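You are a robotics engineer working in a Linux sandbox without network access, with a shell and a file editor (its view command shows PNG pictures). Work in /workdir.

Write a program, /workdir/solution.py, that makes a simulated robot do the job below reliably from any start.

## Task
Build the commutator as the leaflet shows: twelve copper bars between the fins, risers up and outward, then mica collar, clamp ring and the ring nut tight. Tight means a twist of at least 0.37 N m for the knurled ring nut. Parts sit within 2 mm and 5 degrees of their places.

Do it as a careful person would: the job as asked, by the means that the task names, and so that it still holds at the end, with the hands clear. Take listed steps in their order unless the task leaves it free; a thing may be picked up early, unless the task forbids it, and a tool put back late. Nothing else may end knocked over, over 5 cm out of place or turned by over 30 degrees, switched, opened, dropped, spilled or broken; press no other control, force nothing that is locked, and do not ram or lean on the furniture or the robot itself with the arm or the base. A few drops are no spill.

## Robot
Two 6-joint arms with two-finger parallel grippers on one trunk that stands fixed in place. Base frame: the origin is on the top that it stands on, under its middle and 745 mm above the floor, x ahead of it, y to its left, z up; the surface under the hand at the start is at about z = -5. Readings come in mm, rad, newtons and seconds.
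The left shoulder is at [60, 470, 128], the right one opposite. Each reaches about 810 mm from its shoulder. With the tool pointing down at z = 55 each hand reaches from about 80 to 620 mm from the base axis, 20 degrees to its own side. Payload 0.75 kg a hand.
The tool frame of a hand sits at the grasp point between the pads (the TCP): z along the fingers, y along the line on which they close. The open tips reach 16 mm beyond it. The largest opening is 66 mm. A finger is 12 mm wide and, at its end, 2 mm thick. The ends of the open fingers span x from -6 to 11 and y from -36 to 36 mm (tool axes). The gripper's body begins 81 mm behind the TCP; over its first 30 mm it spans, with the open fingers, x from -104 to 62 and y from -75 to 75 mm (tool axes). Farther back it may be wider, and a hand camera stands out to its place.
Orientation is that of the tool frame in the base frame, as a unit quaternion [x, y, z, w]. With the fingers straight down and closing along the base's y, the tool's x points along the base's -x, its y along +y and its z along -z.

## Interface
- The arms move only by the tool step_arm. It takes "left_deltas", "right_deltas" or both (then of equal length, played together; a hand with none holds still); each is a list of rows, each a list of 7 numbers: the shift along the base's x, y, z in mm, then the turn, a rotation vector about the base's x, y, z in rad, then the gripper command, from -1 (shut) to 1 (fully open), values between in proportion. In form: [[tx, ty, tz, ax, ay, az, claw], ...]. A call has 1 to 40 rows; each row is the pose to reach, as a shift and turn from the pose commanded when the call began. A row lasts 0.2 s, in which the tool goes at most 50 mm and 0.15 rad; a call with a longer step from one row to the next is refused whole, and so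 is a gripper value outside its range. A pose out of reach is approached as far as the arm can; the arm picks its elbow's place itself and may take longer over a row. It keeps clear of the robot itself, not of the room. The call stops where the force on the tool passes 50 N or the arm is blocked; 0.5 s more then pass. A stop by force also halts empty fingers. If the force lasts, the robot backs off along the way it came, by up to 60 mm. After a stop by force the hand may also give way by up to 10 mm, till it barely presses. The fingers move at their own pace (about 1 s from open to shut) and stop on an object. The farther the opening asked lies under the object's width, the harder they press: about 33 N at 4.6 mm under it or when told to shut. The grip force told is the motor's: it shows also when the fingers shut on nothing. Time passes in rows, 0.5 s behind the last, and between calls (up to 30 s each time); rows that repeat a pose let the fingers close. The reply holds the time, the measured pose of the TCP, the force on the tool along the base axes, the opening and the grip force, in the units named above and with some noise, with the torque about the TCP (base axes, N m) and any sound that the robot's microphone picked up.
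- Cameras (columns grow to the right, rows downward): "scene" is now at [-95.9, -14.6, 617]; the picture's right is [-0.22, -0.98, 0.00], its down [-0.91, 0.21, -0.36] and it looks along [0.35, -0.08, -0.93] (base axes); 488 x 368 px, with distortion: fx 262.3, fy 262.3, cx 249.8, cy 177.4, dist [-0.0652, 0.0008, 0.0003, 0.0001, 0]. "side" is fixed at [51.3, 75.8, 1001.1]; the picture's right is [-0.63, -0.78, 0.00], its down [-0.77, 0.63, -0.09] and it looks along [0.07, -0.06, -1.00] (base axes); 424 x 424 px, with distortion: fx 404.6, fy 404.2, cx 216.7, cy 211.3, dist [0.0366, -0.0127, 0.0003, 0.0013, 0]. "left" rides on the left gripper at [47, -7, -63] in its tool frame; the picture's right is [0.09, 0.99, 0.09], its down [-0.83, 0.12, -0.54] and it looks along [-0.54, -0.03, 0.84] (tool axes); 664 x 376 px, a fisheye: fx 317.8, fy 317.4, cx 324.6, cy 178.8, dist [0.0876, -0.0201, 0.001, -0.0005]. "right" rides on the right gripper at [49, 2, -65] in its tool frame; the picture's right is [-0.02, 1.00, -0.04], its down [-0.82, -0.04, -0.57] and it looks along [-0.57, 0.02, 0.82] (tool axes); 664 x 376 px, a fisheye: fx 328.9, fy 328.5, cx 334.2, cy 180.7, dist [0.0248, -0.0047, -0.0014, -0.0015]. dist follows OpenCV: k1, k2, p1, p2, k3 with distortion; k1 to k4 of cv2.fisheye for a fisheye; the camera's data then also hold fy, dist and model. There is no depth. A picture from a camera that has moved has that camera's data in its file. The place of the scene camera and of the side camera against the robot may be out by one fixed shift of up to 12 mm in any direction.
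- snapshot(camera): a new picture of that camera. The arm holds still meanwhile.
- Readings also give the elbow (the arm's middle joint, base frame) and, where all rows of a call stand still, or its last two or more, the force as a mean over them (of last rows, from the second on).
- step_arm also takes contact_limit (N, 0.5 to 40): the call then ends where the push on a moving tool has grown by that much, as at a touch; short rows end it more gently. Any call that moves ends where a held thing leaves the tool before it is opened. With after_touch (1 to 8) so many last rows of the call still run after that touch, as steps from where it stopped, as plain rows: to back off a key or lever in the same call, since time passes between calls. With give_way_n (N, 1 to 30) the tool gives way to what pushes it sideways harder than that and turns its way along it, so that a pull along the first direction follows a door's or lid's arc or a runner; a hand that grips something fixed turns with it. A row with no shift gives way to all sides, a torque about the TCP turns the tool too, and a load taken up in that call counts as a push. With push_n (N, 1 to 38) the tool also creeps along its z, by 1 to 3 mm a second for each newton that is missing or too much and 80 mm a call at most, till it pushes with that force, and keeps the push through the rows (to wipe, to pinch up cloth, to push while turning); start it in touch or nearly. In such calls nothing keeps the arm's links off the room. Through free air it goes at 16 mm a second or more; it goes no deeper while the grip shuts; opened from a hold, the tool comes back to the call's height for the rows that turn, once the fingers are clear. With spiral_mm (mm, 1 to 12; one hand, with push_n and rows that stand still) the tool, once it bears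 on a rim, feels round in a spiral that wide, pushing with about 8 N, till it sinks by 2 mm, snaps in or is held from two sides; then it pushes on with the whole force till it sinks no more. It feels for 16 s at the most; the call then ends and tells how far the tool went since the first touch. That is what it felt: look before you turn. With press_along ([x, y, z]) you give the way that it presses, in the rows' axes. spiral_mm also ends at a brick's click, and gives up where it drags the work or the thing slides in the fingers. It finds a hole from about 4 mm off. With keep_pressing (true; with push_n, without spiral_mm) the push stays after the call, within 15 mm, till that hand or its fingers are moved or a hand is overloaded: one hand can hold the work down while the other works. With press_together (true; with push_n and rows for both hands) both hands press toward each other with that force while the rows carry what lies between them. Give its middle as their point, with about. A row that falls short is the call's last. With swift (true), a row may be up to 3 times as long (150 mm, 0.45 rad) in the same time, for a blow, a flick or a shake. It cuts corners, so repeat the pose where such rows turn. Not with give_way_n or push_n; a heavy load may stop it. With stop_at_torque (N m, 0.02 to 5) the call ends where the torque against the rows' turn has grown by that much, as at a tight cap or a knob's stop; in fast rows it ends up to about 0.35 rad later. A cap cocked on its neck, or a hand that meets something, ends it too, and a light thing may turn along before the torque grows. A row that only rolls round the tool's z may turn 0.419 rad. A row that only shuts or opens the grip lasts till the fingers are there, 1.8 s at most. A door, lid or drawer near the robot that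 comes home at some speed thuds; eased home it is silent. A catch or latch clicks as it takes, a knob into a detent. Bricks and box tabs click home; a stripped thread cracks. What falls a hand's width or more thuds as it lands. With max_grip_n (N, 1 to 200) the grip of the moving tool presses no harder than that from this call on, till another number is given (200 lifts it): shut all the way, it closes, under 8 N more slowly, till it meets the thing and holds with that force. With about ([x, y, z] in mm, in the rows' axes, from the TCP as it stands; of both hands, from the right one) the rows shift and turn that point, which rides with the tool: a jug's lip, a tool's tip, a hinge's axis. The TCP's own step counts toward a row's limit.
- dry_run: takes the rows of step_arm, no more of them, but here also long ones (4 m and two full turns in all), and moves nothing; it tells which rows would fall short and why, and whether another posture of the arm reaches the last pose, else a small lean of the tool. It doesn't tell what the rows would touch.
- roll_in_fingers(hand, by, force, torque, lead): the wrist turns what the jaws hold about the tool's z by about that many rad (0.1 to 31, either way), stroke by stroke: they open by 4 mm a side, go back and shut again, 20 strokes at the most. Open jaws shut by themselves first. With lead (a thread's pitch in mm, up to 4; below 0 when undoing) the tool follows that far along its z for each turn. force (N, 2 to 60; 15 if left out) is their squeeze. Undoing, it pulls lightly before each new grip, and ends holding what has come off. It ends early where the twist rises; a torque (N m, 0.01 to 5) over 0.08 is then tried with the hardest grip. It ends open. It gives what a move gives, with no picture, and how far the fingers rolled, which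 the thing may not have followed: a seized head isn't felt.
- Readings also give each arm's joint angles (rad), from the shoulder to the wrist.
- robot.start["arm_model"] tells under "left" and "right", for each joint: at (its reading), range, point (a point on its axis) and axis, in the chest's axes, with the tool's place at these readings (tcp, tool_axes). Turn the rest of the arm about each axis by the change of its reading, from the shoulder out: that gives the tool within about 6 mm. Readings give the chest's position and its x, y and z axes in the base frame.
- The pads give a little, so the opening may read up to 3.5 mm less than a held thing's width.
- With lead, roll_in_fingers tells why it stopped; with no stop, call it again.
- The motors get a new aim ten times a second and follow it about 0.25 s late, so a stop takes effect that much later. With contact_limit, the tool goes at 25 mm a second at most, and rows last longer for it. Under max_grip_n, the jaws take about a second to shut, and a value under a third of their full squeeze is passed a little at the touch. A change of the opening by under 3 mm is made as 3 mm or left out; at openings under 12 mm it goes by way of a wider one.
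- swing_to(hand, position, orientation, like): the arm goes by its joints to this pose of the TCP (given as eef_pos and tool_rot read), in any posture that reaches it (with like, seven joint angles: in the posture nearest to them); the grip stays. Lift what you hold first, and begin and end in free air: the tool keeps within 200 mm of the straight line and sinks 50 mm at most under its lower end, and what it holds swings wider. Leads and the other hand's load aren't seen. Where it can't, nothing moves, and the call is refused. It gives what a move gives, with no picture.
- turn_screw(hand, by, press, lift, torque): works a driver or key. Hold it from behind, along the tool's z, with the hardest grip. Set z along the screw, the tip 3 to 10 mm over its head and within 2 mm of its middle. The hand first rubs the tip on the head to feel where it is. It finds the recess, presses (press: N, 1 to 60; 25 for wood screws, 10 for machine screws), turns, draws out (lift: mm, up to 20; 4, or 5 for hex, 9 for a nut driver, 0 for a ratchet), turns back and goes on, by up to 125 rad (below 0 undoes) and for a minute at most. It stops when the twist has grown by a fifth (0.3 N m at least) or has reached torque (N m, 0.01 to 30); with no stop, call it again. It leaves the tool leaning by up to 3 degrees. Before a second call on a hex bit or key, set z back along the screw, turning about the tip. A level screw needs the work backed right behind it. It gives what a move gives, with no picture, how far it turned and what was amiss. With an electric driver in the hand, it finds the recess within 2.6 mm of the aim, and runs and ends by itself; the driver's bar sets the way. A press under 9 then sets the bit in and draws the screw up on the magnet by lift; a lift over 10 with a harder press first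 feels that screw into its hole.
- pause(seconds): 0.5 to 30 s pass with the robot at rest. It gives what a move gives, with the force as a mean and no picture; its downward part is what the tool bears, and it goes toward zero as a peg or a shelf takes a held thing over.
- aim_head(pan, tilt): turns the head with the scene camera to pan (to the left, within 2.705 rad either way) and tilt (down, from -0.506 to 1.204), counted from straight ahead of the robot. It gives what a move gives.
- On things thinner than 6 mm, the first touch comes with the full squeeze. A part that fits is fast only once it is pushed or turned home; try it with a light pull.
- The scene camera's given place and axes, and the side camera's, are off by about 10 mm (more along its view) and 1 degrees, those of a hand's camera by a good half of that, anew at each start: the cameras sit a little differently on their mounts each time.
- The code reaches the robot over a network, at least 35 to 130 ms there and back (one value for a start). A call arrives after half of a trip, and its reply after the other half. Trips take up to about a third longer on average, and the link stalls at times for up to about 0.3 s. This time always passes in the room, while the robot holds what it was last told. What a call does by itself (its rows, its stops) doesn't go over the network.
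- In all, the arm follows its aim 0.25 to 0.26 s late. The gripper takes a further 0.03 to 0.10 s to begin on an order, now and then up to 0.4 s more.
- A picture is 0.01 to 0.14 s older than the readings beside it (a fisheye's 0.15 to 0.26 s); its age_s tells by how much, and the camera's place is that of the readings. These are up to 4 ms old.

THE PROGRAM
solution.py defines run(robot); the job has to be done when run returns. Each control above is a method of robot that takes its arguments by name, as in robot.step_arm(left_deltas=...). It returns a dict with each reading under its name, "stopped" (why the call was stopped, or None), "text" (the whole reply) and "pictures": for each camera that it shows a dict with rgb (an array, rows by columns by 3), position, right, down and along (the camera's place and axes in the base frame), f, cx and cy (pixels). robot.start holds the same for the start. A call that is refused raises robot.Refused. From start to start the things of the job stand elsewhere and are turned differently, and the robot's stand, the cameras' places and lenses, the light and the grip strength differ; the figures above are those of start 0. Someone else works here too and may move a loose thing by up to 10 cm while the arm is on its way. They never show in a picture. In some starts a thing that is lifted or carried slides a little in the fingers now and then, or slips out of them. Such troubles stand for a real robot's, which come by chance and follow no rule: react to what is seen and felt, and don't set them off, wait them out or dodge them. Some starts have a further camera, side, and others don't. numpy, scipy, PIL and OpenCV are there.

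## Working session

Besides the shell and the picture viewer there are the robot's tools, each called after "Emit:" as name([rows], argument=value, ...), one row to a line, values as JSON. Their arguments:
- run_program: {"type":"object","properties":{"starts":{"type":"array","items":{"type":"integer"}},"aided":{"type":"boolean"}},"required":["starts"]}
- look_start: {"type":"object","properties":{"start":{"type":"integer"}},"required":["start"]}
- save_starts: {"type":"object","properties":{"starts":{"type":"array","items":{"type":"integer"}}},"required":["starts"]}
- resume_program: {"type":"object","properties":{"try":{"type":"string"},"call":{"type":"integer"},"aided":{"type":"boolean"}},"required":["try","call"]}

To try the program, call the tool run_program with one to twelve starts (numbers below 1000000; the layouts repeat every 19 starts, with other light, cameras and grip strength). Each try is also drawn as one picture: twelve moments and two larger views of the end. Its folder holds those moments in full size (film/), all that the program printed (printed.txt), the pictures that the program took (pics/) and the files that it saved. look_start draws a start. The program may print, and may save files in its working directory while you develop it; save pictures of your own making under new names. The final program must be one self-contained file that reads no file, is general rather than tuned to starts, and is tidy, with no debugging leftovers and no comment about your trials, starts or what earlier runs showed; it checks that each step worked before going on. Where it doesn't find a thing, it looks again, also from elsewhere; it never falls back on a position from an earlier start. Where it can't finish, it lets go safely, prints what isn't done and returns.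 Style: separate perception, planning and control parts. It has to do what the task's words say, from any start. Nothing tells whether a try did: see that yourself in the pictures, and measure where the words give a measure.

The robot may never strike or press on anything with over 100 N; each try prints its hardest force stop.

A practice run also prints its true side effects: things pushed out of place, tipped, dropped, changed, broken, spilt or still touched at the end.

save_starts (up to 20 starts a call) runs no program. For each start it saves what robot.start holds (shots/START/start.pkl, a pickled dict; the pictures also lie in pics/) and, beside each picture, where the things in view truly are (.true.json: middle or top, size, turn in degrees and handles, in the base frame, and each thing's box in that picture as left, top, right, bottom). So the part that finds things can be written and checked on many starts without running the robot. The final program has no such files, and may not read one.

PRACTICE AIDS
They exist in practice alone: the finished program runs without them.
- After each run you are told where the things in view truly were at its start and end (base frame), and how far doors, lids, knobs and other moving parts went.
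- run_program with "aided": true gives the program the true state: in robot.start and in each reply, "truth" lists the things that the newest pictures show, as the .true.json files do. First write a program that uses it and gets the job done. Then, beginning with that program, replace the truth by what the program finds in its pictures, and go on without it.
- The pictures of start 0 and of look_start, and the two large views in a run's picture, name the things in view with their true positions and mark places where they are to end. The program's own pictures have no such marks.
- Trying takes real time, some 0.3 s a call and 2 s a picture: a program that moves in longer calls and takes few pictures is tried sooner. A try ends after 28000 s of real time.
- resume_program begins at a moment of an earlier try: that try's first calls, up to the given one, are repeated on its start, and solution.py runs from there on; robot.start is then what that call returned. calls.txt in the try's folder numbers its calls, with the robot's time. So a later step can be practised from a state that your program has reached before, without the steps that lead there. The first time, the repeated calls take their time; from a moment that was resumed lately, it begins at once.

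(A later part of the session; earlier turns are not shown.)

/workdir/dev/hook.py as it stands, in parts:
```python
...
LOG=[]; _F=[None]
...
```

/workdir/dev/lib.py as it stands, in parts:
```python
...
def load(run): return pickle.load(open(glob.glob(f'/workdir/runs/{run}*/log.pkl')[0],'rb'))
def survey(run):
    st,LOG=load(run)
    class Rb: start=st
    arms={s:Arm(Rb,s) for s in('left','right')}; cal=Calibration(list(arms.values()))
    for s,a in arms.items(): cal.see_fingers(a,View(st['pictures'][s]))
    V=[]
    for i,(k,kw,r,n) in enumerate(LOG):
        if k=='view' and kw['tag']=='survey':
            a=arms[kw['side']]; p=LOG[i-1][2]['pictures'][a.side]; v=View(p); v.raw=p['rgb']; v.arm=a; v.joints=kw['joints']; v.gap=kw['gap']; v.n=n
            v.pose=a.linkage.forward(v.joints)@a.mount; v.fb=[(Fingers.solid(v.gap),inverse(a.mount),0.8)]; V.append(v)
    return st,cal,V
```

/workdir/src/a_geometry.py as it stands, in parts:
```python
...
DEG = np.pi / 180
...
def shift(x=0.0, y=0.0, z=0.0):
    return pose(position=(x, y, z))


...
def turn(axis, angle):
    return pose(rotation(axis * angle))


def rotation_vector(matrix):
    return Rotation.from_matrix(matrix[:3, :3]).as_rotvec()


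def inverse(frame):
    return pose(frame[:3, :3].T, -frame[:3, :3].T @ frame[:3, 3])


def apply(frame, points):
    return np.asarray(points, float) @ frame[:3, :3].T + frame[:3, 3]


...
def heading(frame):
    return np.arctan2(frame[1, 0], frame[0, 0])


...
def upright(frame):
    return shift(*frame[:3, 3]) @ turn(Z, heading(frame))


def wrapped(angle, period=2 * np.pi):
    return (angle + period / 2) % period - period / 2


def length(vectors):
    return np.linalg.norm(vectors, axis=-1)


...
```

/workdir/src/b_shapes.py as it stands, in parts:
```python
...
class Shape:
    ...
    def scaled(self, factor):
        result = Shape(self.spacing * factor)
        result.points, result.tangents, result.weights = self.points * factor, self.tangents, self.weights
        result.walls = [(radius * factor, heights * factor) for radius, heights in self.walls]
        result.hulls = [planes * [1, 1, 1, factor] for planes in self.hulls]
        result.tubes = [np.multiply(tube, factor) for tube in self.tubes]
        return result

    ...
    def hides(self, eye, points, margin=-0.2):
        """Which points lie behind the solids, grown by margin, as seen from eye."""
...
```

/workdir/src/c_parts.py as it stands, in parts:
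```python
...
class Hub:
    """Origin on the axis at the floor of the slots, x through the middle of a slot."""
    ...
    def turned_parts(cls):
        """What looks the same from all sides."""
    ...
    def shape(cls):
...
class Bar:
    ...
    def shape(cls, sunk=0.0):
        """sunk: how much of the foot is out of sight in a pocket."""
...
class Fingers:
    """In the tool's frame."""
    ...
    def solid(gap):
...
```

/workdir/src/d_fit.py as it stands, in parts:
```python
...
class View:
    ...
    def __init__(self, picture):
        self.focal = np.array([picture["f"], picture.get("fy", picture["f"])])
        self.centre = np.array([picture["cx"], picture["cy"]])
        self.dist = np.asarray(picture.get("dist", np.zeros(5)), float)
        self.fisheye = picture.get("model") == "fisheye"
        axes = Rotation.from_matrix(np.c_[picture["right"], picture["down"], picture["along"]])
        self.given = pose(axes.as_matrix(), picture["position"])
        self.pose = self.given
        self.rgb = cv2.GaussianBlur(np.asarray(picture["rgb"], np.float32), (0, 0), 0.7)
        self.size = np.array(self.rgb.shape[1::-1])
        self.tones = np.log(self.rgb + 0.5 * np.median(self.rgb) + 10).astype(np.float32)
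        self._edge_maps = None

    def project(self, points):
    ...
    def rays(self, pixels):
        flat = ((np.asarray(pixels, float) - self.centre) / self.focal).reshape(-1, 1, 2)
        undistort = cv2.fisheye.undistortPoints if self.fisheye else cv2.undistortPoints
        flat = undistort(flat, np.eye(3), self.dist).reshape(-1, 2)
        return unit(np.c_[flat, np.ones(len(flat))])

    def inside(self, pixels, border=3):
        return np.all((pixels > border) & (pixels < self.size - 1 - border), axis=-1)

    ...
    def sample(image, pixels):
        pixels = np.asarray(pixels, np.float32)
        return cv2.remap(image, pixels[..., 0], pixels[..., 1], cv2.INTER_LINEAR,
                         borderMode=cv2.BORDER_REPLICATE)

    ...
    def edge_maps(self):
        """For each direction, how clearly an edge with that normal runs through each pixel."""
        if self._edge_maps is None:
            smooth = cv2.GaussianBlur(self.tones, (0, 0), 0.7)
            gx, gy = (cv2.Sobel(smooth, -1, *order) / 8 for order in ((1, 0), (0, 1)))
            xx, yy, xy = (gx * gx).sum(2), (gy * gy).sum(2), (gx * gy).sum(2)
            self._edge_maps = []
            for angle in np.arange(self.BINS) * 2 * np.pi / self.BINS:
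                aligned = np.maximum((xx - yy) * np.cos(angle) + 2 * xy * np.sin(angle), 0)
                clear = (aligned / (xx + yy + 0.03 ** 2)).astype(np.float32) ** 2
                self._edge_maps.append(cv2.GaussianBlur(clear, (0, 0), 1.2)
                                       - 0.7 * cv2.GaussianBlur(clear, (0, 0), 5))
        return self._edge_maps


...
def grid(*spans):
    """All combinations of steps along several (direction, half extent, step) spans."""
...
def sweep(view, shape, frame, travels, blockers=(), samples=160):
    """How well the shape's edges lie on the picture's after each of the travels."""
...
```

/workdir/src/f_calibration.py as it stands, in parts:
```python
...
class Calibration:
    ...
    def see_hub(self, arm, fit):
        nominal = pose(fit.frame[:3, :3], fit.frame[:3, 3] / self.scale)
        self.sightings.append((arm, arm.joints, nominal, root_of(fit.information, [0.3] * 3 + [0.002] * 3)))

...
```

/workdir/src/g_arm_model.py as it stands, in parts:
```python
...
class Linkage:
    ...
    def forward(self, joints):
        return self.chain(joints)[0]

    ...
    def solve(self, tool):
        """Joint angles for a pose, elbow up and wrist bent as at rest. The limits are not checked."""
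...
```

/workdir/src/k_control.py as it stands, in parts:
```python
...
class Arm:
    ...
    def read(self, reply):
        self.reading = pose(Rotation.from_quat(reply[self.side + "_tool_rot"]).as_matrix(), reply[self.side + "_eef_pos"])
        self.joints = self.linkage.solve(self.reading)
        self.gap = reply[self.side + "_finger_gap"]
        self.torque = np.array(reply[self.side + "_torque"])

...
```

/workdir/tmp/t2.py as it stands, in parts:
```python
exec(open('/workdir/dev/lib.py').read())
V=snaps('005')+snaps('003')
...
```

View /workdir/tmp/a.png

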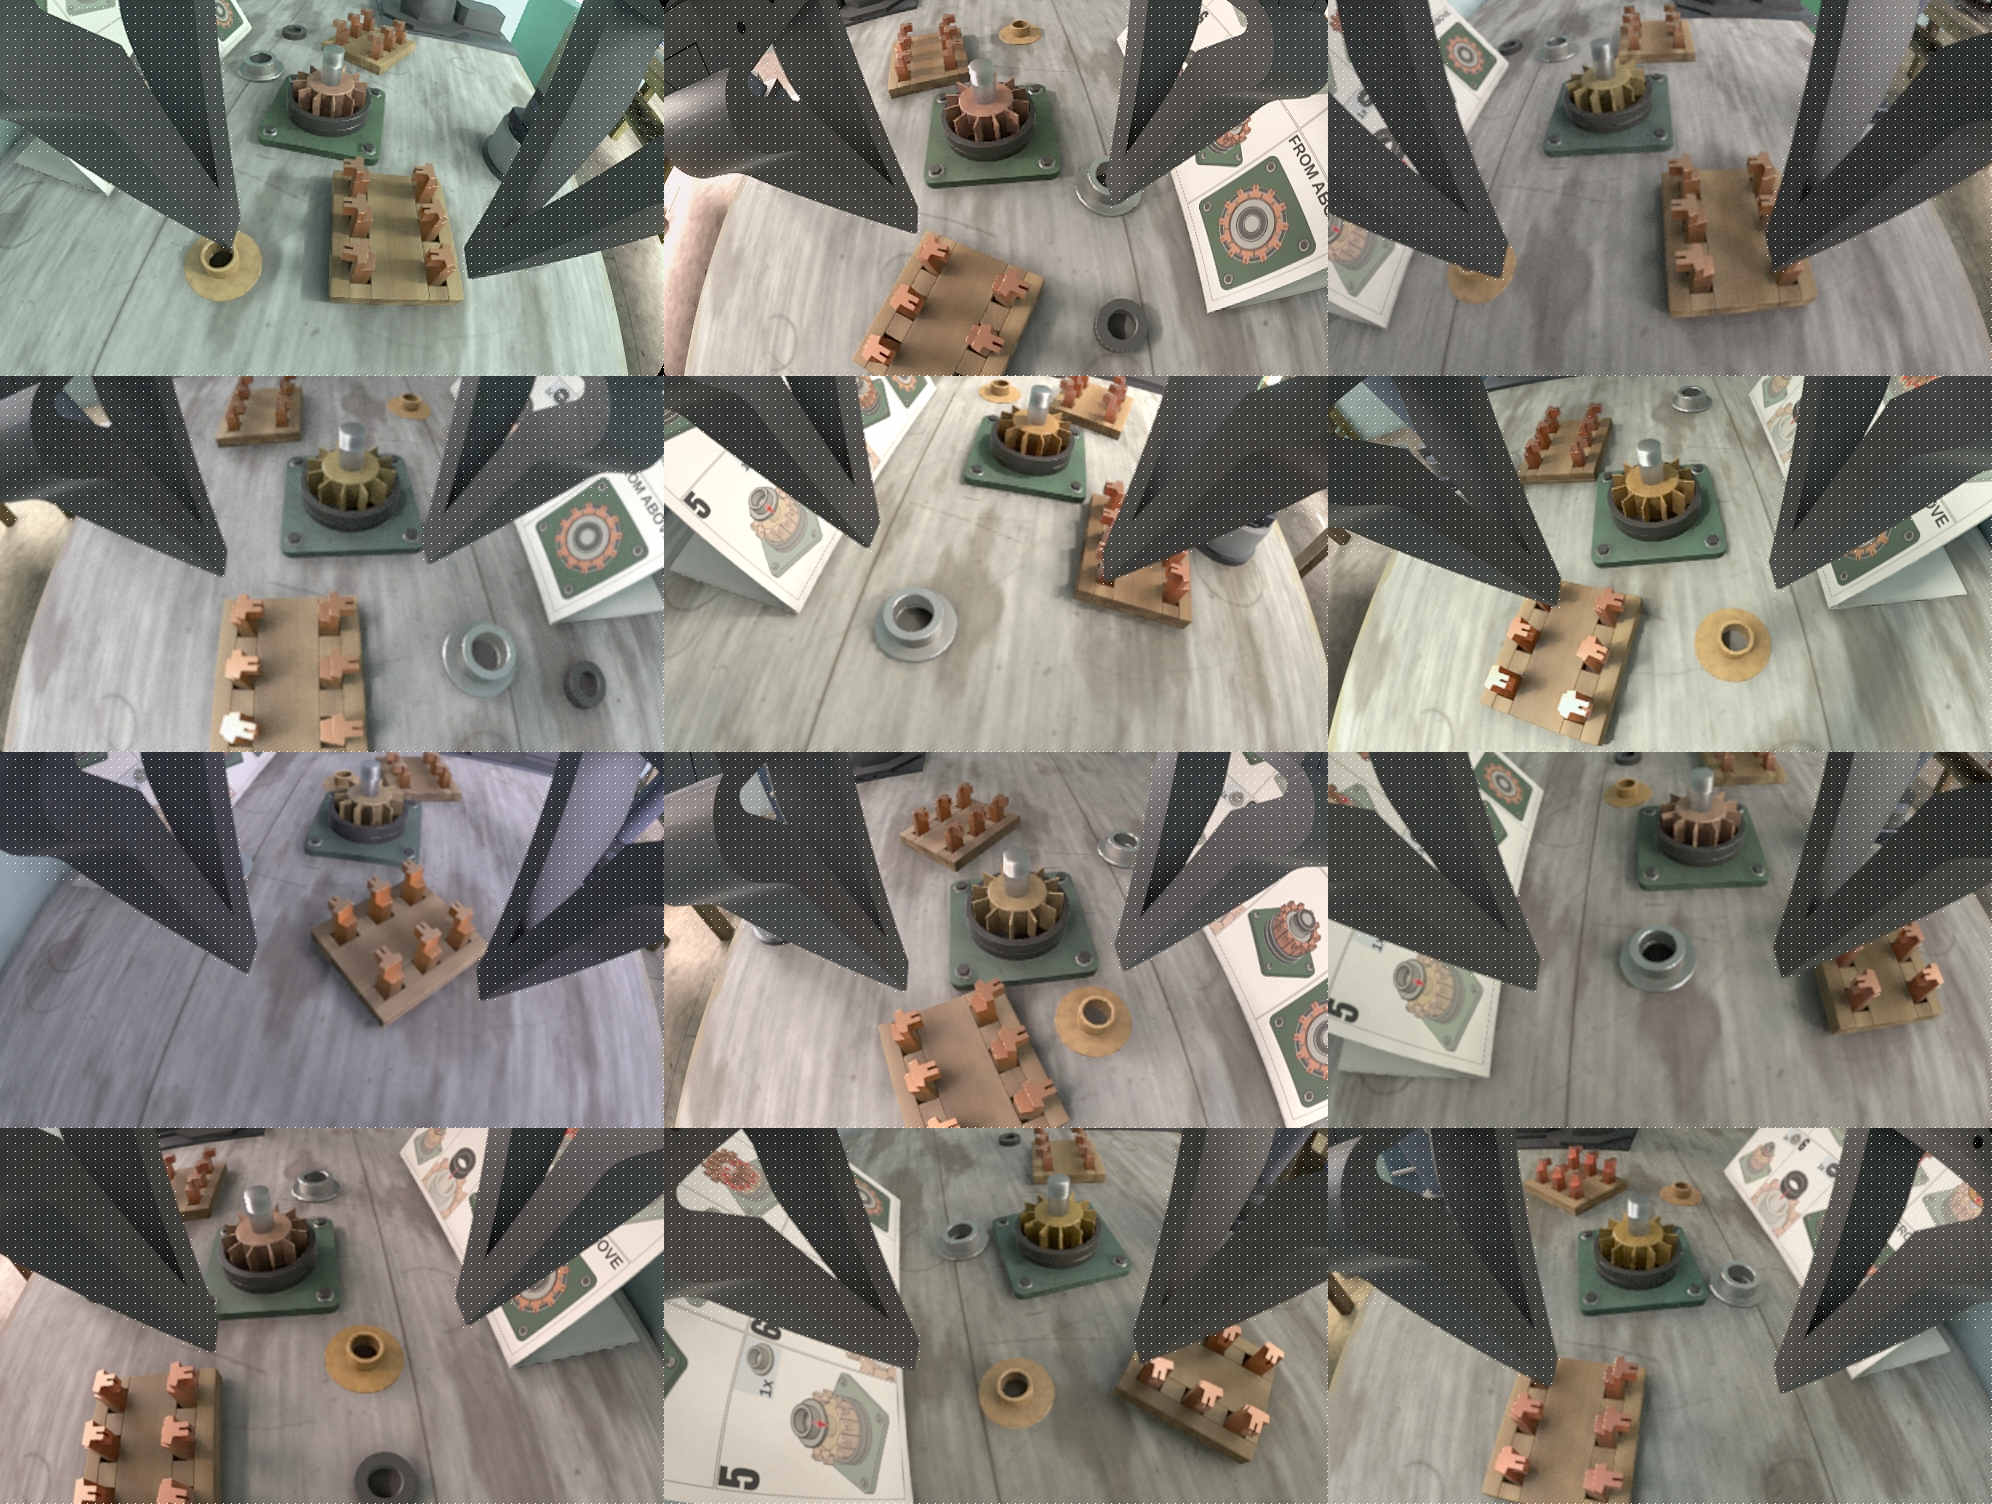

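```bash
cd /workdir && python - <<'E'
p='src/d_fit.py'; s=open(p).read()
s=s.replace("        self.pose = self.given\n","")
open(p,'w').write(s)
E
cat > src/e_look.py <<'E'
# ======================================================================================
# Perception: finding things in the base frame
# ======================================================================================


class Look(View):
    """A picture from a hand's camera. Things that may stand in the way are (shape, pose) pairs."""

    TILE = 30.0

    def __init__(self, picture, arm):
        super().__init__(picture)
        self.arm, self.joints, self.fingers = arm, arm.joints, Fingers.solid(arm.gap)
        pixels = np.mgrid[2:self.size[0]:4, 2:self.size[1]:4].T
        hidden = self.fingers.hides(arm.mount[:3, 3], apply(arm.mount, 500 * self.rays(pixels)), 1.0)
        self.clear = cv2.resize(np.float32(~hidden).reshape(pixels.shape[:2]), tuple(self.size))
        tints = np.diff(np.log(self.rgb + 12), axis=2)
        tints -= np.median(tints[self.clear > 0.5], axis=0)
        self.copper = (tints @ [-2, 1] > 0.25) * (tints[..., 0] < -0.2) * self.clear

    @property
    def tool(self):
        return self.arm.linkage.forward(self.joints + self.arm.offsets)

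    @property
    def camera(self):
        return self.tool @ self.arm.mount

    def blockers(self, things):
        back = inverse(self.camera)
        return [(self.fingers, inverse(self.arm.mount), 0.8)] + [(shape, back @ frame, 0.3) for shape, frame in things]

    def find(self, shape, expected, doubt, things=(), method=locate):
        camera = self.camera
        fit = method(self, shape, inverse(camera) @ expected, doubt, self.blockers(things))
        fit.place = camera @ fit.frame
        return fit

    def share(self, mask, points):
        """For each group of points, the share that falls on a mask."""
        points = apply(inverse(self.camera), points)
        pixels = self.project(points.reshape(-1, 3)).reshape(points.shape[:-1] + (2,))
        return (self.sample(mask, pixels) * self.inside(pixels)).mean(-1)

    def scan(self, shape, attitudes, tiles):
        """The best (score, pose) of the shape on each level tile, over all its attitudes."""
        back = inverse(self.camera)
        travels = grid((X, self.TILE / 2, 1.5), (Y, self.TILE / 2, 1.5))
        found = []
        for tile in tiles:
            scores = np.array([sweep(self, shape, back @ shift(*tile) @ attitude, travels @ back[:3, :3].T, samples=100)
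                               for attitude in attitudes])
            attitude, travel = np.unravel_index(scores.argmax(), scores.shape)
            found.append((scores.max(), shift(*tile + travels[travel]) @ attitudes[attitude]))
        return found


def distinct(candidates, spacing, middle=(0, 0, 0)):
    """The best of the (score, pose) candidates in each neighbourhood, best first."""
    kept = []
    for score, frame in sorted(candidates, key=lambda candidate: -candidate[0]):
        if all(length(apply(frame, middle) - apply(other, middle)) > spacing for _, other in kept):
            kept.append((score, frame))
    return kept


E
python - <<'E'
p='/workdir/src/d_fit.py'; s=open(p).read()
s=s.replace("        self._edge_maps = None\n","        self.clear = np.ones(self.rgb.shape[:2], np.float32)\n        self._edge_maps = None\n")
s=s.replace("clear = (aligned / (xx + yy + 0.03 ** 2)).astype(np.float32) ** 2","edge = (aligned / (xx + yy + 0.03 ** 2)).astype(np.float32) ** 2 * self.clear").replace("GaussianBlur(clear,","GaussianBlur(edge,")
open(p,'w').write(s)
p='/workdir/dev/lib.py'; s=open(p).read()
s=s[:s.index("            a=arms[kw['side']]")]+'''            a=arms[kw['side']]; p=LOG[i-1][2]['pictures'][a.side]; a.joints=kw['joints']; a.gap=kw['gap']; v=Look(p,a); v.raw=p['rgb']; v.n=n; V.append(v)
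    return st,cal,V
def truth(s):
    T={}
    for cam in ('scene','side','left','right'):
        try: th=json.load(open(f'/workdir/shots/{s}/pics/000_{cam}.true.json'))['things']
        except Exception: continue
        for t in th: T[(t['name'],tuple(t['centre']))]=t
    return list(T.values())
'''
open(p,'w').write(s)
E
cat > tmp/t.py <<'E'
exec(open('/workdir/dev/lib.py').read())
out={}
for s in (6,24,33,31,30,19):
    st,cal,V=survey(f'010_start{s}'); t=time.time()
    tiles=grid((X,240,30),(Y,420,30))+[270,0,17]; C=[]; S=Hub.turned_parts(); HS=Hub.shape()
    for v in V:
        ok=(v.share(v.clear,tiles[:,None]+S.points[::20])>0.8)&(length(tiles-v.camera[:3,3])<400)
        c=distinct(v.scan(S,[np.eye(4)],tiles[ok]),30)[:2]
        print(v.n,ok.sum(),[(round(a,3),T[:2,3].round()) for a,T in c]); C+=[(a,T,v) for a,T in c]
    print('t',time.time()-t)
    for a,T,v in sorted(C,key=lambda c:-c[0])[:3]:
        f=v.find(HS,T,[7,7,7,.07,.07,.4]); print('  ',round(f.score,2),round(f.sight),f.place[:3,3],np.degrees(rotation_vector(f.place)))
    print('t',time.time()-t)
E
python tmp/t.py | sed 's/np.float64//g;s/array//g'
```

```text
7 76 [((0.092), ([214., 105.])), ((0.082), ([210., 182.]))]
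9 76 [((0.115), ([264.,  32.])), ((0.097), ([291.,   8.]))]
11 74 [((0.206), ([278., -28.])), ((0.084), ([243.,   2.]))]
13 77 [((0.201), ([273., -33.])), ((0.109), ([27.,  3.]))]
32 88 [((0.088), ([ 207., -183.])), ((0.084), ([ 214., -250.]))]
34 89 [((0.2), ([255., -38.])), ((0.111), ([ 483., -194.]))]
36 89 [((0.192), ([260., -39.])), ((0.103), ([ 495., -132.]))]
38 89 [((0.183), ([264., -38.])), ((0.094), ([512., -26.]))]
t 0.9339628219604492
   0.74 747 [277.202 -27.19   18.631] [ 1.564 -0.074 -4.84 ]
   0.77 932 [273.037 -31.587  22.255] [ 1.636 -0.229 -4.692]
   0.74 665 [255.966 -46.427  29.26 ] [ 1.049 -0.225 -4.529]
t 1.56201171875
7 71 [((0.068), ([237., 159.])), ((0.068), ([178., 184.]))]
9 69 [((0.107), ([309., -12.])), ((0.093), ([284.,   9.]))]
11 68 [((0.192), ([300., -44.])), ((0.092), ([278.,  -2.]))]
13 70 [((0.123), ([300., -56.])), ((0.093), ([27.,  2.]))]
16 98 [((0.1), ([ 273., -105.])), ((0.086), ([ 270., -135.]))]
18 97 [((0.184), ([297., -63.])), ((0.098), ([ 514., -178.]))]
20 97 [((0.147), ([300., -60.])), ((0.094), ([ 518., -168.]))]
22 99 [((0.112), ([ 36., -14.])), ((0.084), ([524.,  44.]))]
t 0.9348750114440918
   0.68 800 [297.682 -37.734  25.06 ] [ 0.851  1.415 -0.574]
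   0.64 693 [297.492 -70.485  25.89 ] [-0.964 -1.439 -2.137]
   0.68 904 [299.558 -65.089  30.587] [-1.121 -1.504 -2.367]
t 1.5617914199829102
6 91 [((0.071), ([204., 111.])), ((0.063), ([304., 216.]))]
8 94 [((0.127), ([252.,   2.])), ((0.084), ([290.,   0.]))]
10 94 [((0.18), ([249., -44.])), ((0.1), ([260., -15.]))]
12 94 [((0.225), ([255., -50.])), ((0.11), ([ 303., -152.]))]
15 94 [((0.097), ([ 278., -105.])), ((0.088), ([ 195., -201.]))]
17 92 [((0.277), ([249., -45.])), ((0.096), ([278., -90.]))]
19 91 [((0.294), ([246., -50.])), ((0.102), ([ 432., -135.]))]
21 93 [((0.1), ([16.,  4.])), ((0.093), ([440., -39.]))]
t 0.9807636737823486
   0.81 890 [244.654 -47.89   17.091] [1.849 1.445 0.727]
   0.75 666 [248.304 -46.174  20.849] [2.095 1.101 0.75 ]
   0.75 1007 [256.343 -51.945   9.98 ] [ 1.452 -1.906 -0.624]
t 1.6283113956451416
7 85 [((0.101), ([250., 140.])), ((0.088), ([274., 162.]))]
9 83 [((0.08), ([264., -10.])), ((0.079), ([300., -15.]))]
11 85 [((0.188), ([280., -74.])), ((0.088), ([266., -28.]))]
13 86 [((0.195), ([282., -75.])), ((0.099), ([514.,  16.]))]
16 81 [((0.147), ([ 279., -105.])), ((0.103), ([ 300., -152.]))]
18 81 [((0.194), ([288., -88.])), ((0.084), ([ 322., -224.]))]
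20 79 [((0.189), ([292., -82.])), ((0.102), ([ 34., -36.]))]
22 78 [((0.093), ([ 15., -14.])), ((0.08), ([471.,  40.]))]
t 0.8935115337371826
   0.66 932 [281.664 -78.077  11.882] [-0.197  0.44  -3.527]
   0.71 747 [290.798 -82.997   6.798] [-2.23  -2.463 -0.91 ]
   0.75 986 [294.126 -80.925  10.871] [-1.922 -2.556 -0.822]
t 1.568622350692749
7 80 [((0.072), ([262., 123.])), ((0.058), ([254., 189.]))]
9 83 [((0.184), ([198., -12.])), ((0.092), ([202.,  20.]))]
11 83 [((0.196), ([201., -10.])), ((0.086), ([ 54., 148.]))]
13 81 [((0.228), ([202., -10.])), ((0.115), ([496., -15.]))]
16 88 [((0.076), ([ 234., -106.])), ((0.065), ([ 198., -136.]))]
18 92 [((0.284), ([208., -34.])), ((0.089), ([204.,  -3.]))]
20 93 [((0.25), ([207., -32.])), ((0.117), ([ 462., -122.]))]
22 91 [((0.107), ([22., -6.])), ((0.095), ([495., -12.]))]
t 0.9291954040527344
   0.71 638 [208.147 -32.482  14.314] [-1.165  0.317 -2.175]
   0.73 863 [207.341 -31.797  16.396] [-1.247  0.224 -2.212]
   0.66 923 [201.868  -9.239  19.734] [ 1.505  1.997 -1.993]
t 1.5850310325622559
7 84 [((0.074), ([266., 126.])), ((0.067), ([162., 105.]))]
9 82 [((0.251), ([219.,   4.])), ((0.105), ([236.,  64.]))]
11 80 [((0.227), ([222.,   6.])), ((0.094), ([518., 100.]))]
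13 81 [((0.237), ([226.,   6.])), ((0.13), ([520.,  38.]))]
16 77 [((0.088), ([ 208., -106.])), ((0.085), ([ 216., -204.]))]
18 75 [((0.256), ([240.,   9.])), ((0.111), ([242., -22.]))]
20 74 [((0.274), ([232.,   4.])), ((0.133), ([489., -74.]))]
22 74 [((0.119), ([20.,  6.])), ((0.108), ([516.,  39.]))]
t 0.8519265651702881
   0.7 812 [231.109   5.531  17.567] [ 0.841  1.279 10.79 ]
   0.68 604 [239.451   9.042  18.399] [ 1.283  1.308 11.064]
   0.69 616 [218.203   1.476  13.556] [ 0.18   0.697 12.871]
t 1.4299147129058838
```

```bash
cd /workdir && cat > tmp/t.py <<'E'
exec(open('/workdir/dev/lib.py').read())
def calibrate(cal,V):
    tiles=grid((X,240,30),(Y,420,30),(Z,12,12))+[270,0,17]; C=[]; S=Hub.turned_parts(); HS=Hub.shape()
    for v in V:
        ok=(v.share(v.clear,tiles[:,None]+S.points[::20])>0.7)&(length(tiles-v.camera[:3,3])<400)
        C+=[(a,T,v) for a,T in distinct(v.scan(S,[np.eye(4)],tiles[ok]),30)[:1]]
    f=max([v.find(HS,T,[7,7,7,.07,.07,.4]) for a,T,v in sorted(C,key=lambda c:-c[0])[:3]],key=lambda f:f.score)
    cal.hub=upright(f.place)
    for v in sorted(V,key=lambda v:length(v.camera[:3,3]-cal.hub[:3,3])):
        if v.share(v.clear,apply(cal.hub,S.points)[None])[0]<.6: continue
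        f=v.find(HS.scaled(cal.scale),cal.hub,[16,16,16,.07,.07,.06])
        print('  hub',v.n,round(f.score,2),round(f.sight),end=';')
        if f.score>.55: cal.see_hub(v.arm,f); cal.sightings[-1]=(v.arm,v.joints)+cal.sightings[-1][2:]; cal.solve()
    print('\n  ',cal.hub[:3,3],cal.scale,[np.degrees(a.offsets).round(1) for a in cal.arms])
for s in (6,24,33,31,30,19):
    st,cal,V=survey(f'010_start{s}'); t=time.time(); TR=truth(s); print('START',s,'bar h',TR[0]['size'])
    calibrate(cal,V); k=cal.scale; table=cal.hub[2,3]+Hub.TABLE*k
    for P,nm in ((Collar,'mica'),(ClampRing,'steel'),(Nut,'knur'),(Bar,'copper')):
        t=time.time()
        S=(P.shape(12) if P is Bar else P.shape()).scaled(k); C=[]
        tiles=grid((X,270,30),(Y,450,30))+[270,0,table+(6 if P is Bar else 0)]
        att=[turn(Z,a*15*DEG) for a in range(24)] if P is Bar else [np.eye(4)]
        for v in V:
            ok=(v.share(v.clear,tiles[:,None]+S.points[::10])>0.4)&(length(tiles-v.camera[:3,3])<400)&(length(tiles-cal.hub[:3,3])>70)
            if P is Bar: ok&=v.share(v.copper,tiles[:,None]+grid((X,15,5),(Y,15,5),(Z,15,15))+30*Z)>0.03
            C+=distinct(v.scan(S,att,tiles[ok]),20)[:10 if P is Bar else 2]
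        R=[]
        for a,T in distinct(C,15)[:22 if P is Bar else 4]:
            fs=[]
            for v in V:
                if v.share(v.clear,apply(T,S.points)[None])[0]>.7 and length(T[:3,3]-v.camera[:3,3])<450:
                    f=v.find(S,T,[2,2,2,.02,.02,.1 if P is Bar else 1e-3]); fs.append((round(f.score,2),round(f.sight),round(float(v.share(v.copper,apply(f.place,grid((Z,15,3),(Y,4,4))+[-3,0,30])[None])[0]),1)))
            tt=min([t for t in TR if t['name'].startswith(nm)],key=lambda t:length(t['centre'][:2]-T[:2,3]))
            d=length(tt['centre'][:2]-T[:2,3])
            if s in(24,31) or (P is not Bar and len(R)<2): print('   ',nm,'%.3f'%a,'d %3.0f'%d,'dyaw %4.0f'%(wrapped(heading(T)-tt['yaw']*DEG)/DEG) if P is Bar else '',' '.join('%.2f/%d/%.1f'%f for f in fs))
            R.append(d<15)
        if P is Bar: print('   t',round(time.time()-t,1),''.join('+' if r else '-' for r in R))
E
python tmp/t.py | sed 's/np.float64//g;s/array//g'
```

```text
START 6 bar h [27.0, 21.0, 50.0]
  hub 38 0.81 645;  hub 13 0.77 932;  hub 36 0.76 891;  hub 11 0.74 746;  hub 34 0.74 667;  hub 9 0.74 562;  hub 32 0.75 504;  hub 7 0.75 438;
   [268.315 -46.908  13.188] 1.0382888235366867 [([ 0.2,  0.1,  0. ,  0.6, -1.5, -2.5]), ([-0.5,  0.1,  0.3, -0.8,  0.7,  2.7])]
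    mica 0.356 d   4  0.81/167/0.0 0.71/145/0.0
    mica 0.204 d 330  0.67/85/0.0 0.67/128/0.0 0.58/206/0.0
    steel 0.289 d   5  0.71/141/0.0 0.76/237/0.0
    steel 0.234 d 177  0.35/171/0.0 0.60/122/0.0
    knur 0.360 d 175  0.15/56/0.0 0.37/79/0.7 0.64/63/0.0
    knur 0.348 d   4  0.76/60/0.0 0.75/82/0.0 0.69/106/0.0
   t 2.8 ++++++++++++----------
START 24 bar h [27.0, 22.0, 50.0]
  hub 22 0.68 650;  hub 13 0.69 921;  hub 20 0.68 904;  hub 11 0.68 801;  hub 18 0.63 693;  hub 9 0.65 584;  hub 16 0.65 512;  hub 7 0.68 447;
   [300.419 -54.848  20.188] 1.0385989592271172 [([ 0.4,  0. , -0.1, -1.3, -1.7, -2. ]), ([-1.1,  0.6, -0.5,  2. , -0.2, -0.3])]
    mica 0.239 d   7  0.63/114/0.0
    mica 0.205 d 402  0.55/127/0.0 0.54/205/0.0
    mica 0.164 d 176  0.32/143/0.1 0.27/141/0.0
    mica 0.152 d 429  0.26/130/0.0 0.25/151/0.0
    steel 0.277 d   5  0.61/143/0.0 0.67/228/0.0
    steel 0.186 d 327  0.39/160/0.1 0.31/156/0.0
    steel 0.150 d 104  0.28/171/0.0 0.32/196/0.0
    steel 0.114 d 138  0.32/164/0.0 0.34/183/0.1
    knur 0.356 d   3  0.72/77/0.0 0.70/87/0.0
    knur 0.217 d 109  0.39/68/0.0 0.41/98/0.0
    knur 0.157 d 568  0.32/75/0.8
    knur 0.147 d 237  0.32/78/1.0 0.41/81/0.4 0.29/104/0.2
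    copper 0.309 d   8 dyaw    3 0.64/71/0.9 0.73/86/0.4 0.59/61/1.0
    copper 0.283 d   6 dyaw    3 0.69/65/0.8 0.66/80/1.0 0.78/78/1.0
    copper 0.280 d   6 dyaw   -1 0.64/65/0.9 0.69/81/1.0 0.65/86/0.0
    copper 0.272 d   7 dyaw    3 0.65/66/1.0 0.69/79/1.0 0.75/94/0.6 0.66/65/1.0
    copper 0.261 d   5 dyaw    3 0.59/70/0.9 0.66/78/1.0 0.70/87/1.0
    copper 0.260 d   5 dyaw    3 0.72/76/1.0 0.70/73/1.0 0.69/84/1.0
    copper 0.260 d   7 dyaw    3 0.67/68/0.7 0.64/83/0.9 0.80/95/1.0 0.52/68/1.0 0.61/80/1.0
    copper 0.257 d   8 dyaw    2 0.67/80/0.9 0.78/94/1.0 0.66/71/1.0
    copper 0.247 d 278 dyaw   78 0.23/71/0.0
    copper 0.240 d   7 dyaw    3 0.60/77/1.0 0.66/74/1.0 0.67/84/1.0
    copper 0.237 d   8 dyaw   -1 0.69/79/1.0 0.65/66/1.0
    copper 0.224 d   8 dyaw    3 0.66/73/0.9 0.70/89/0.8 0.59/64/1.0 0.63/76/1.0
    copper 0.223 d   6 dyaw    3 0.61/71/1.0 0.73/79/1.0 0.62/83/1.0
    copper 0.222 d 255 dyaw    3 0.32/70/0.0 0.37/84/0.0
    copper 0.164 d 286 dyaw  123 0.38/71/0.5 0.34/75/0.0
    copper 0.161 d  24 dyaw  -87 0.43/70/0.8 0.44/71/0.7
    copper 0.159 d  26 dyaw -102 0.52/74/0.5 0.40/91/0.4 0.33/92/0.0 0.39/64/0.2 0.44/76/0.2
    copper 0.155 d  33 dyaw  168 0.40/84/0.0
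    copper 0.154 d  41 dyaw -102 0.32/66/0.0 0.31/83/0.0 0.20/98/0.0 0.41/70/0.0 0.42/85/0.0
    copper 0.152 d  34 dyaw    3 0.41/64/0.0 0.40/80/0.0 0.14/69/0.5 0.10/72/0.0 0.26/85/0.0
    copper 0.151 d  15 dyaw    3 0.33/73/0.0 0.28/75/0.0 0.24/85/0.0
    copper 0.150 d  24 dyaw  108 0.22/61/0.4 0.22/74/0.2 0.43/72/0.6
   t 2.9 ++++++++-++++-------+-
START 33 bar h [26.0, 21.0, 48.0]
  hub 12 0.75 1006;  hub 19 0.81 890;  hub 10 0.73 745;  hub 17 0.75 667;  hub 8 0.72 550;  hub 15 0.74 497;  hub 6 0.74 350;
   [249.948 -59.456   9.009] 0.9958870757265581 [([-0.6,  0.4,  0.1,  2.5, -0.6,  1.9]), ([ 0.4,  0.4,  0.7, -1.9,  0.2, -0.5])]
    mica 0.429 d   4  0.69/138/0.3 0.79/157/0.1 0.85/204/0.0
    mica 0.273 d 336  0.21/149/0.0 0.50/128/0.0 0.28/156/0.0
    steel 0.305 d   4  0.68/174/0.0 0.66/246/0.0 0.75/148/0.0
    steel 0.255 d 418  0.35/151/0.3 0.45/169/0.1 0.52/233/0.0
    knur 0.392 d   4  0.79/99/0.0
    knur 0.314 d 332  0.58/87/0.0
   t 3.5 +++++++++-+++---------
START 31 bar h [26.0, 21.0, 48.0]
  hub 20 0.75 986;  hub 13 0.66 930;  hub 18 0.71 744;  hub 11 0.65 697;  hub 16 0.69 546;  hub 9 0.64 521;  hub 7 0.67 281;
   [287.159 -75.905  15.142] 0.9952685239905001 [([ 0.1, -0.1, -0.3, -1. ,  0. ,  1.1]), ([-1.3, -0.4,  0.2,  2.6, -0.3,  0.8])]
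    mica 0.384 d   3  0.63/148/0.0 0.77/156/0.0 0.81/201/0.0
    mica 0.303 d 253  0.63/187/0.0 0.64/173/0.0
    mica 0.139 d 383  0.33/124/0.0 0.23/139/0.0 0.27/137/0.0 0.30/168/0.0
    mica 0.137 d 367  0.26/170/0.0 0.30/143/0.0 0.32/159/0.0
    steel 0.325 d   3  0.71/203/0.0 0.77/186/0.0
    steel 0.225 d 250  0.39/156/0.0 0.41/166/0.0 0.52/227/0.0
    steel 0.122 d 136  0.37/150/0.1 0.47/157/0.1 0.43/131/0.0
    steel 0.117 d 351  0.34/158/0.1 0.34/166/0.1
    knur 0.248 d   2  
    knur 0.243 d 479  0.36/68/0.0 0.38/90/0.0 0.42/82/0.0
    knur 0.171 d 220  0.37/73/0.0 0.37/76/0.0 0.40/97/0.0
    knur 0.141 d 521  0.25/73/0.0 0.30/81/0.0 0.32/72/0.0
    copper 0.319 d   2 dyaw    2 0.74/64/1.0 0.78/77/1.0 0.83/84/1.0 0.66/59/1.0 0.70/70/1.0
    copper 0.301 d   4 dyaw    2 0.70/61/1.0 0.75/75/0.9 0.79/86/0.4 0.74/62/1.0
    copper 0.280 d   2 dyaw    0 0.65/59/0.9 0.79/79/1.0
    copper 0.270 d   3 dyaw    0 0.72/63/0.9 0.78/67/1.0 0.81/86/1.0
    copper 0.265 d   2 dyaw    0 0.72/66/0.7 0.75/73/1.0 0.77/84/1.0
    copper 0.254 d   2 dyaw    2 0.76/67/1.0 0.74/79/1.0 0.66/57/1.0 0.65/68/1.0
    copper 0.248 d   3 dyaw    0 0.62/67/0.8 0.74/76/1.0 0.73/84/1.0
    copper 0.246 d   3 dyaw    2 0.70/59/1.0 0.72/71/1.0 0.75/81/1.0 0.62/64/1.0 0.70/78/1.0
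    copper 0.234 d   3 dyaw    6 0.57/57/0.8 0.61/70/0.6 0.74/69/1.0 0.75/81/1.0
    copper 0.229 d   2 dyaw    2 0.70/69/1.0 0.74/81/1.0 0.65/67/1.0 0.67/81/1.0
    copper 0.224 d   3 dyaw    1 0.64/62/0.6 0.71/79/1.0 0.66/82/1.0
    copper 0.219 d   5 dyaw   -8 0.70/62/1.0 0.71/74/1.0 0.71/81/1.0 0.68/61/1.0 0.68/74/1.0
    copper 0.185 d  18 dyaw   81 0.27/68/0.4 0.48/75/0.9 0.34/81/0.4
    copper 0.179 d  21 dyaw  -24 0.30/73/0.0 0.50/73/0.1 0.42/84/0.0
    copper 0.178 d  20 dyaw  -90 0.39/59/0.6 0.35/56/0.9 0.35/88/0.1
    copper 0.160 d  23 dyaw -129 0.25/63/0.0 0.22/77/0.0 0.48/68/0.1 0.34/84/0.1
    copper 0.159 d  39 dyaw  156 0.34/64/0.1 0.35/77/0.0 0.29/68/0.3 0.18/79/0.0 0.24/81/0.0
    copper 0.157 d  39 dyaw   -9 0.26/60/0.0 0.36/73/0.0 0.26/67/0.0 0.24/80/0.0
    copper 0.156 d 264 dyaw    1 0.31/77/0.0
    copper 0.141 d 258 dyaw   91 0.37/67/0.5 0.38/76/0.0
    copper 0.134 d  30 dyaw   32 0.42/67/0.6 0.33/80/0.3 0.20/87/0.0 0.26/60/0.6 0.15/64/0.2
    copper 0.134 d  25 dyaw -118 0.33/59/0.1 0.17/72/0.0 0.16/81/0.0 0.32/68/0.3 0.29/66/0.2
   t 2.9 ++++++++++++----------
START 30 bar h [27.0, 21.0, 49.0]
  hub 13 0.66 922;  hub 20 0.73 863;  hub 11 0.64 787;  hub 18 0.71 637;  hub 9 0.62 615;  hub 16 0.69 510;  hub 7 0.65 354;
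   [212.628 -22.72   15.84 ] 1.01495644534862 [([ 0.5,  0.2, -0.6, -1.7, -1.9,  0.9]), ([-0.6,  0.4, -0.8,  0.2, -0.8, -1.2])]
    mica 0.403 d   8  0.60/126/0.0 0.70/176/0.0 0.70/145/0.0 0.79/201/0.0
    mica 0.298 d 286  0.59/143/0.0 0.58/195/0.0 0.58/191/0.0 0.64/130/0.0 0.59/183/0.0
    steel 0.291 d   8  0.62/155/0.0 0.65/213/0.0 0.69/207/0.0 0.67/144/0.0 0.69/196/0.0
    steel 0.242 d 284  0.31/139/0.0 0.44/188/0.0 0.41/158/0.0 0.51/220/0.0
    knur 0.432 d   7  0.69/66/0.0 0.78/96/0.0 0.71/91/0.0
    knur 0.301 d 269  0.25/56/0.0 0.33/62/0.6 0.58/85/0.0
   t 2.4 ++++++++++++----------
START 19 bar h [26.0, 21.0, 47.0]
  hub 13 0.74 812;  hub 22 0.73 694;  hub 11 0.73 809;  hub 20 0.7 810;  hub 9 0.69 616;  hub 18 0.68 603;  hub 7 0.69 456;  hub 16 0.69 468;
   [232.457   1.692  14.746] 0.9897494384811026 [([-0.3,  0.1,  0.4, -0.3, -1.3,  1.8]), ([ 0.3,  0.5, -0. , -1.6, -1. , -3.3])]
    mica 0.354 d   4  0.74/151/0.1 0.78/198/0.0 0.68/149/0.1
    mica 0.270 d 221  0.63/113/0.0 0.58/155/0.0 0.56/199/0.0 0.55/129/0.0 0.57/163/0.0
    steel 0.307 d   5  0.63/125/0.0 0.67/166/0.0 0.69/229/0.0 0.61/141/0.0 0.66/171/0.0
    steel 0.220 d 218  0.47/161/0.1 0.52/227/0.0 0.42/159/0.2
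    knur 0.275 d   4  0.64/102/0.0
    knur 0.247 d 688  0.12/68/0.0 0.36/58/0.0
   t 2.7 ++++--++++++-++-------
```

```bash
cd /workdir && ls . src dev tmp runs | head -100 && wc -l src/*.py
```

```text
.:
__pycache__
dev
pics
runs
shots
solution.py
src
start0
tmp

dev:
barba.py
base.py
crop.py
e1.py
e2.py
e3.py
e4.py
e5.py
e6.py
e7.py
fingba.py
fingba2.py
fric.py
hook.py
hubba.py
hubba2.py
hubba3.py
lag.py
lib.py
mk.sh
mont.py
plot.py
ringba.py
sag.py
show.py

runs:
002_start0
003_start0
005_start6
006_start6
006_start7
007_start6
008_start6
009_start6
010_start19
010_start24
010_start30
010_start31
010_start33
010_start6

src:
a_geometry.py
b_shapes.py
c_parts.py
d_fit.py
e_look.py
f_calibration.py
g_arm_model.py
k_control.py

tmp:
a.png
all.txt
b.png
bar.pkl
fing.pkl
hub0.py
hub6.pkl
hub6b.pkl
m0.png
m1.png
mont.py
t.py
t2.py
v.py
   92 src/a_geometry.py
   98 src/b_shapes.py
  168 src/c_parts.py
  197 src/d_fit.py
   66 src/e_look.py
   56 src/f_calibration.py
   71 src/g_arm_model.py
  127 src/k_control.py
  875 total
```

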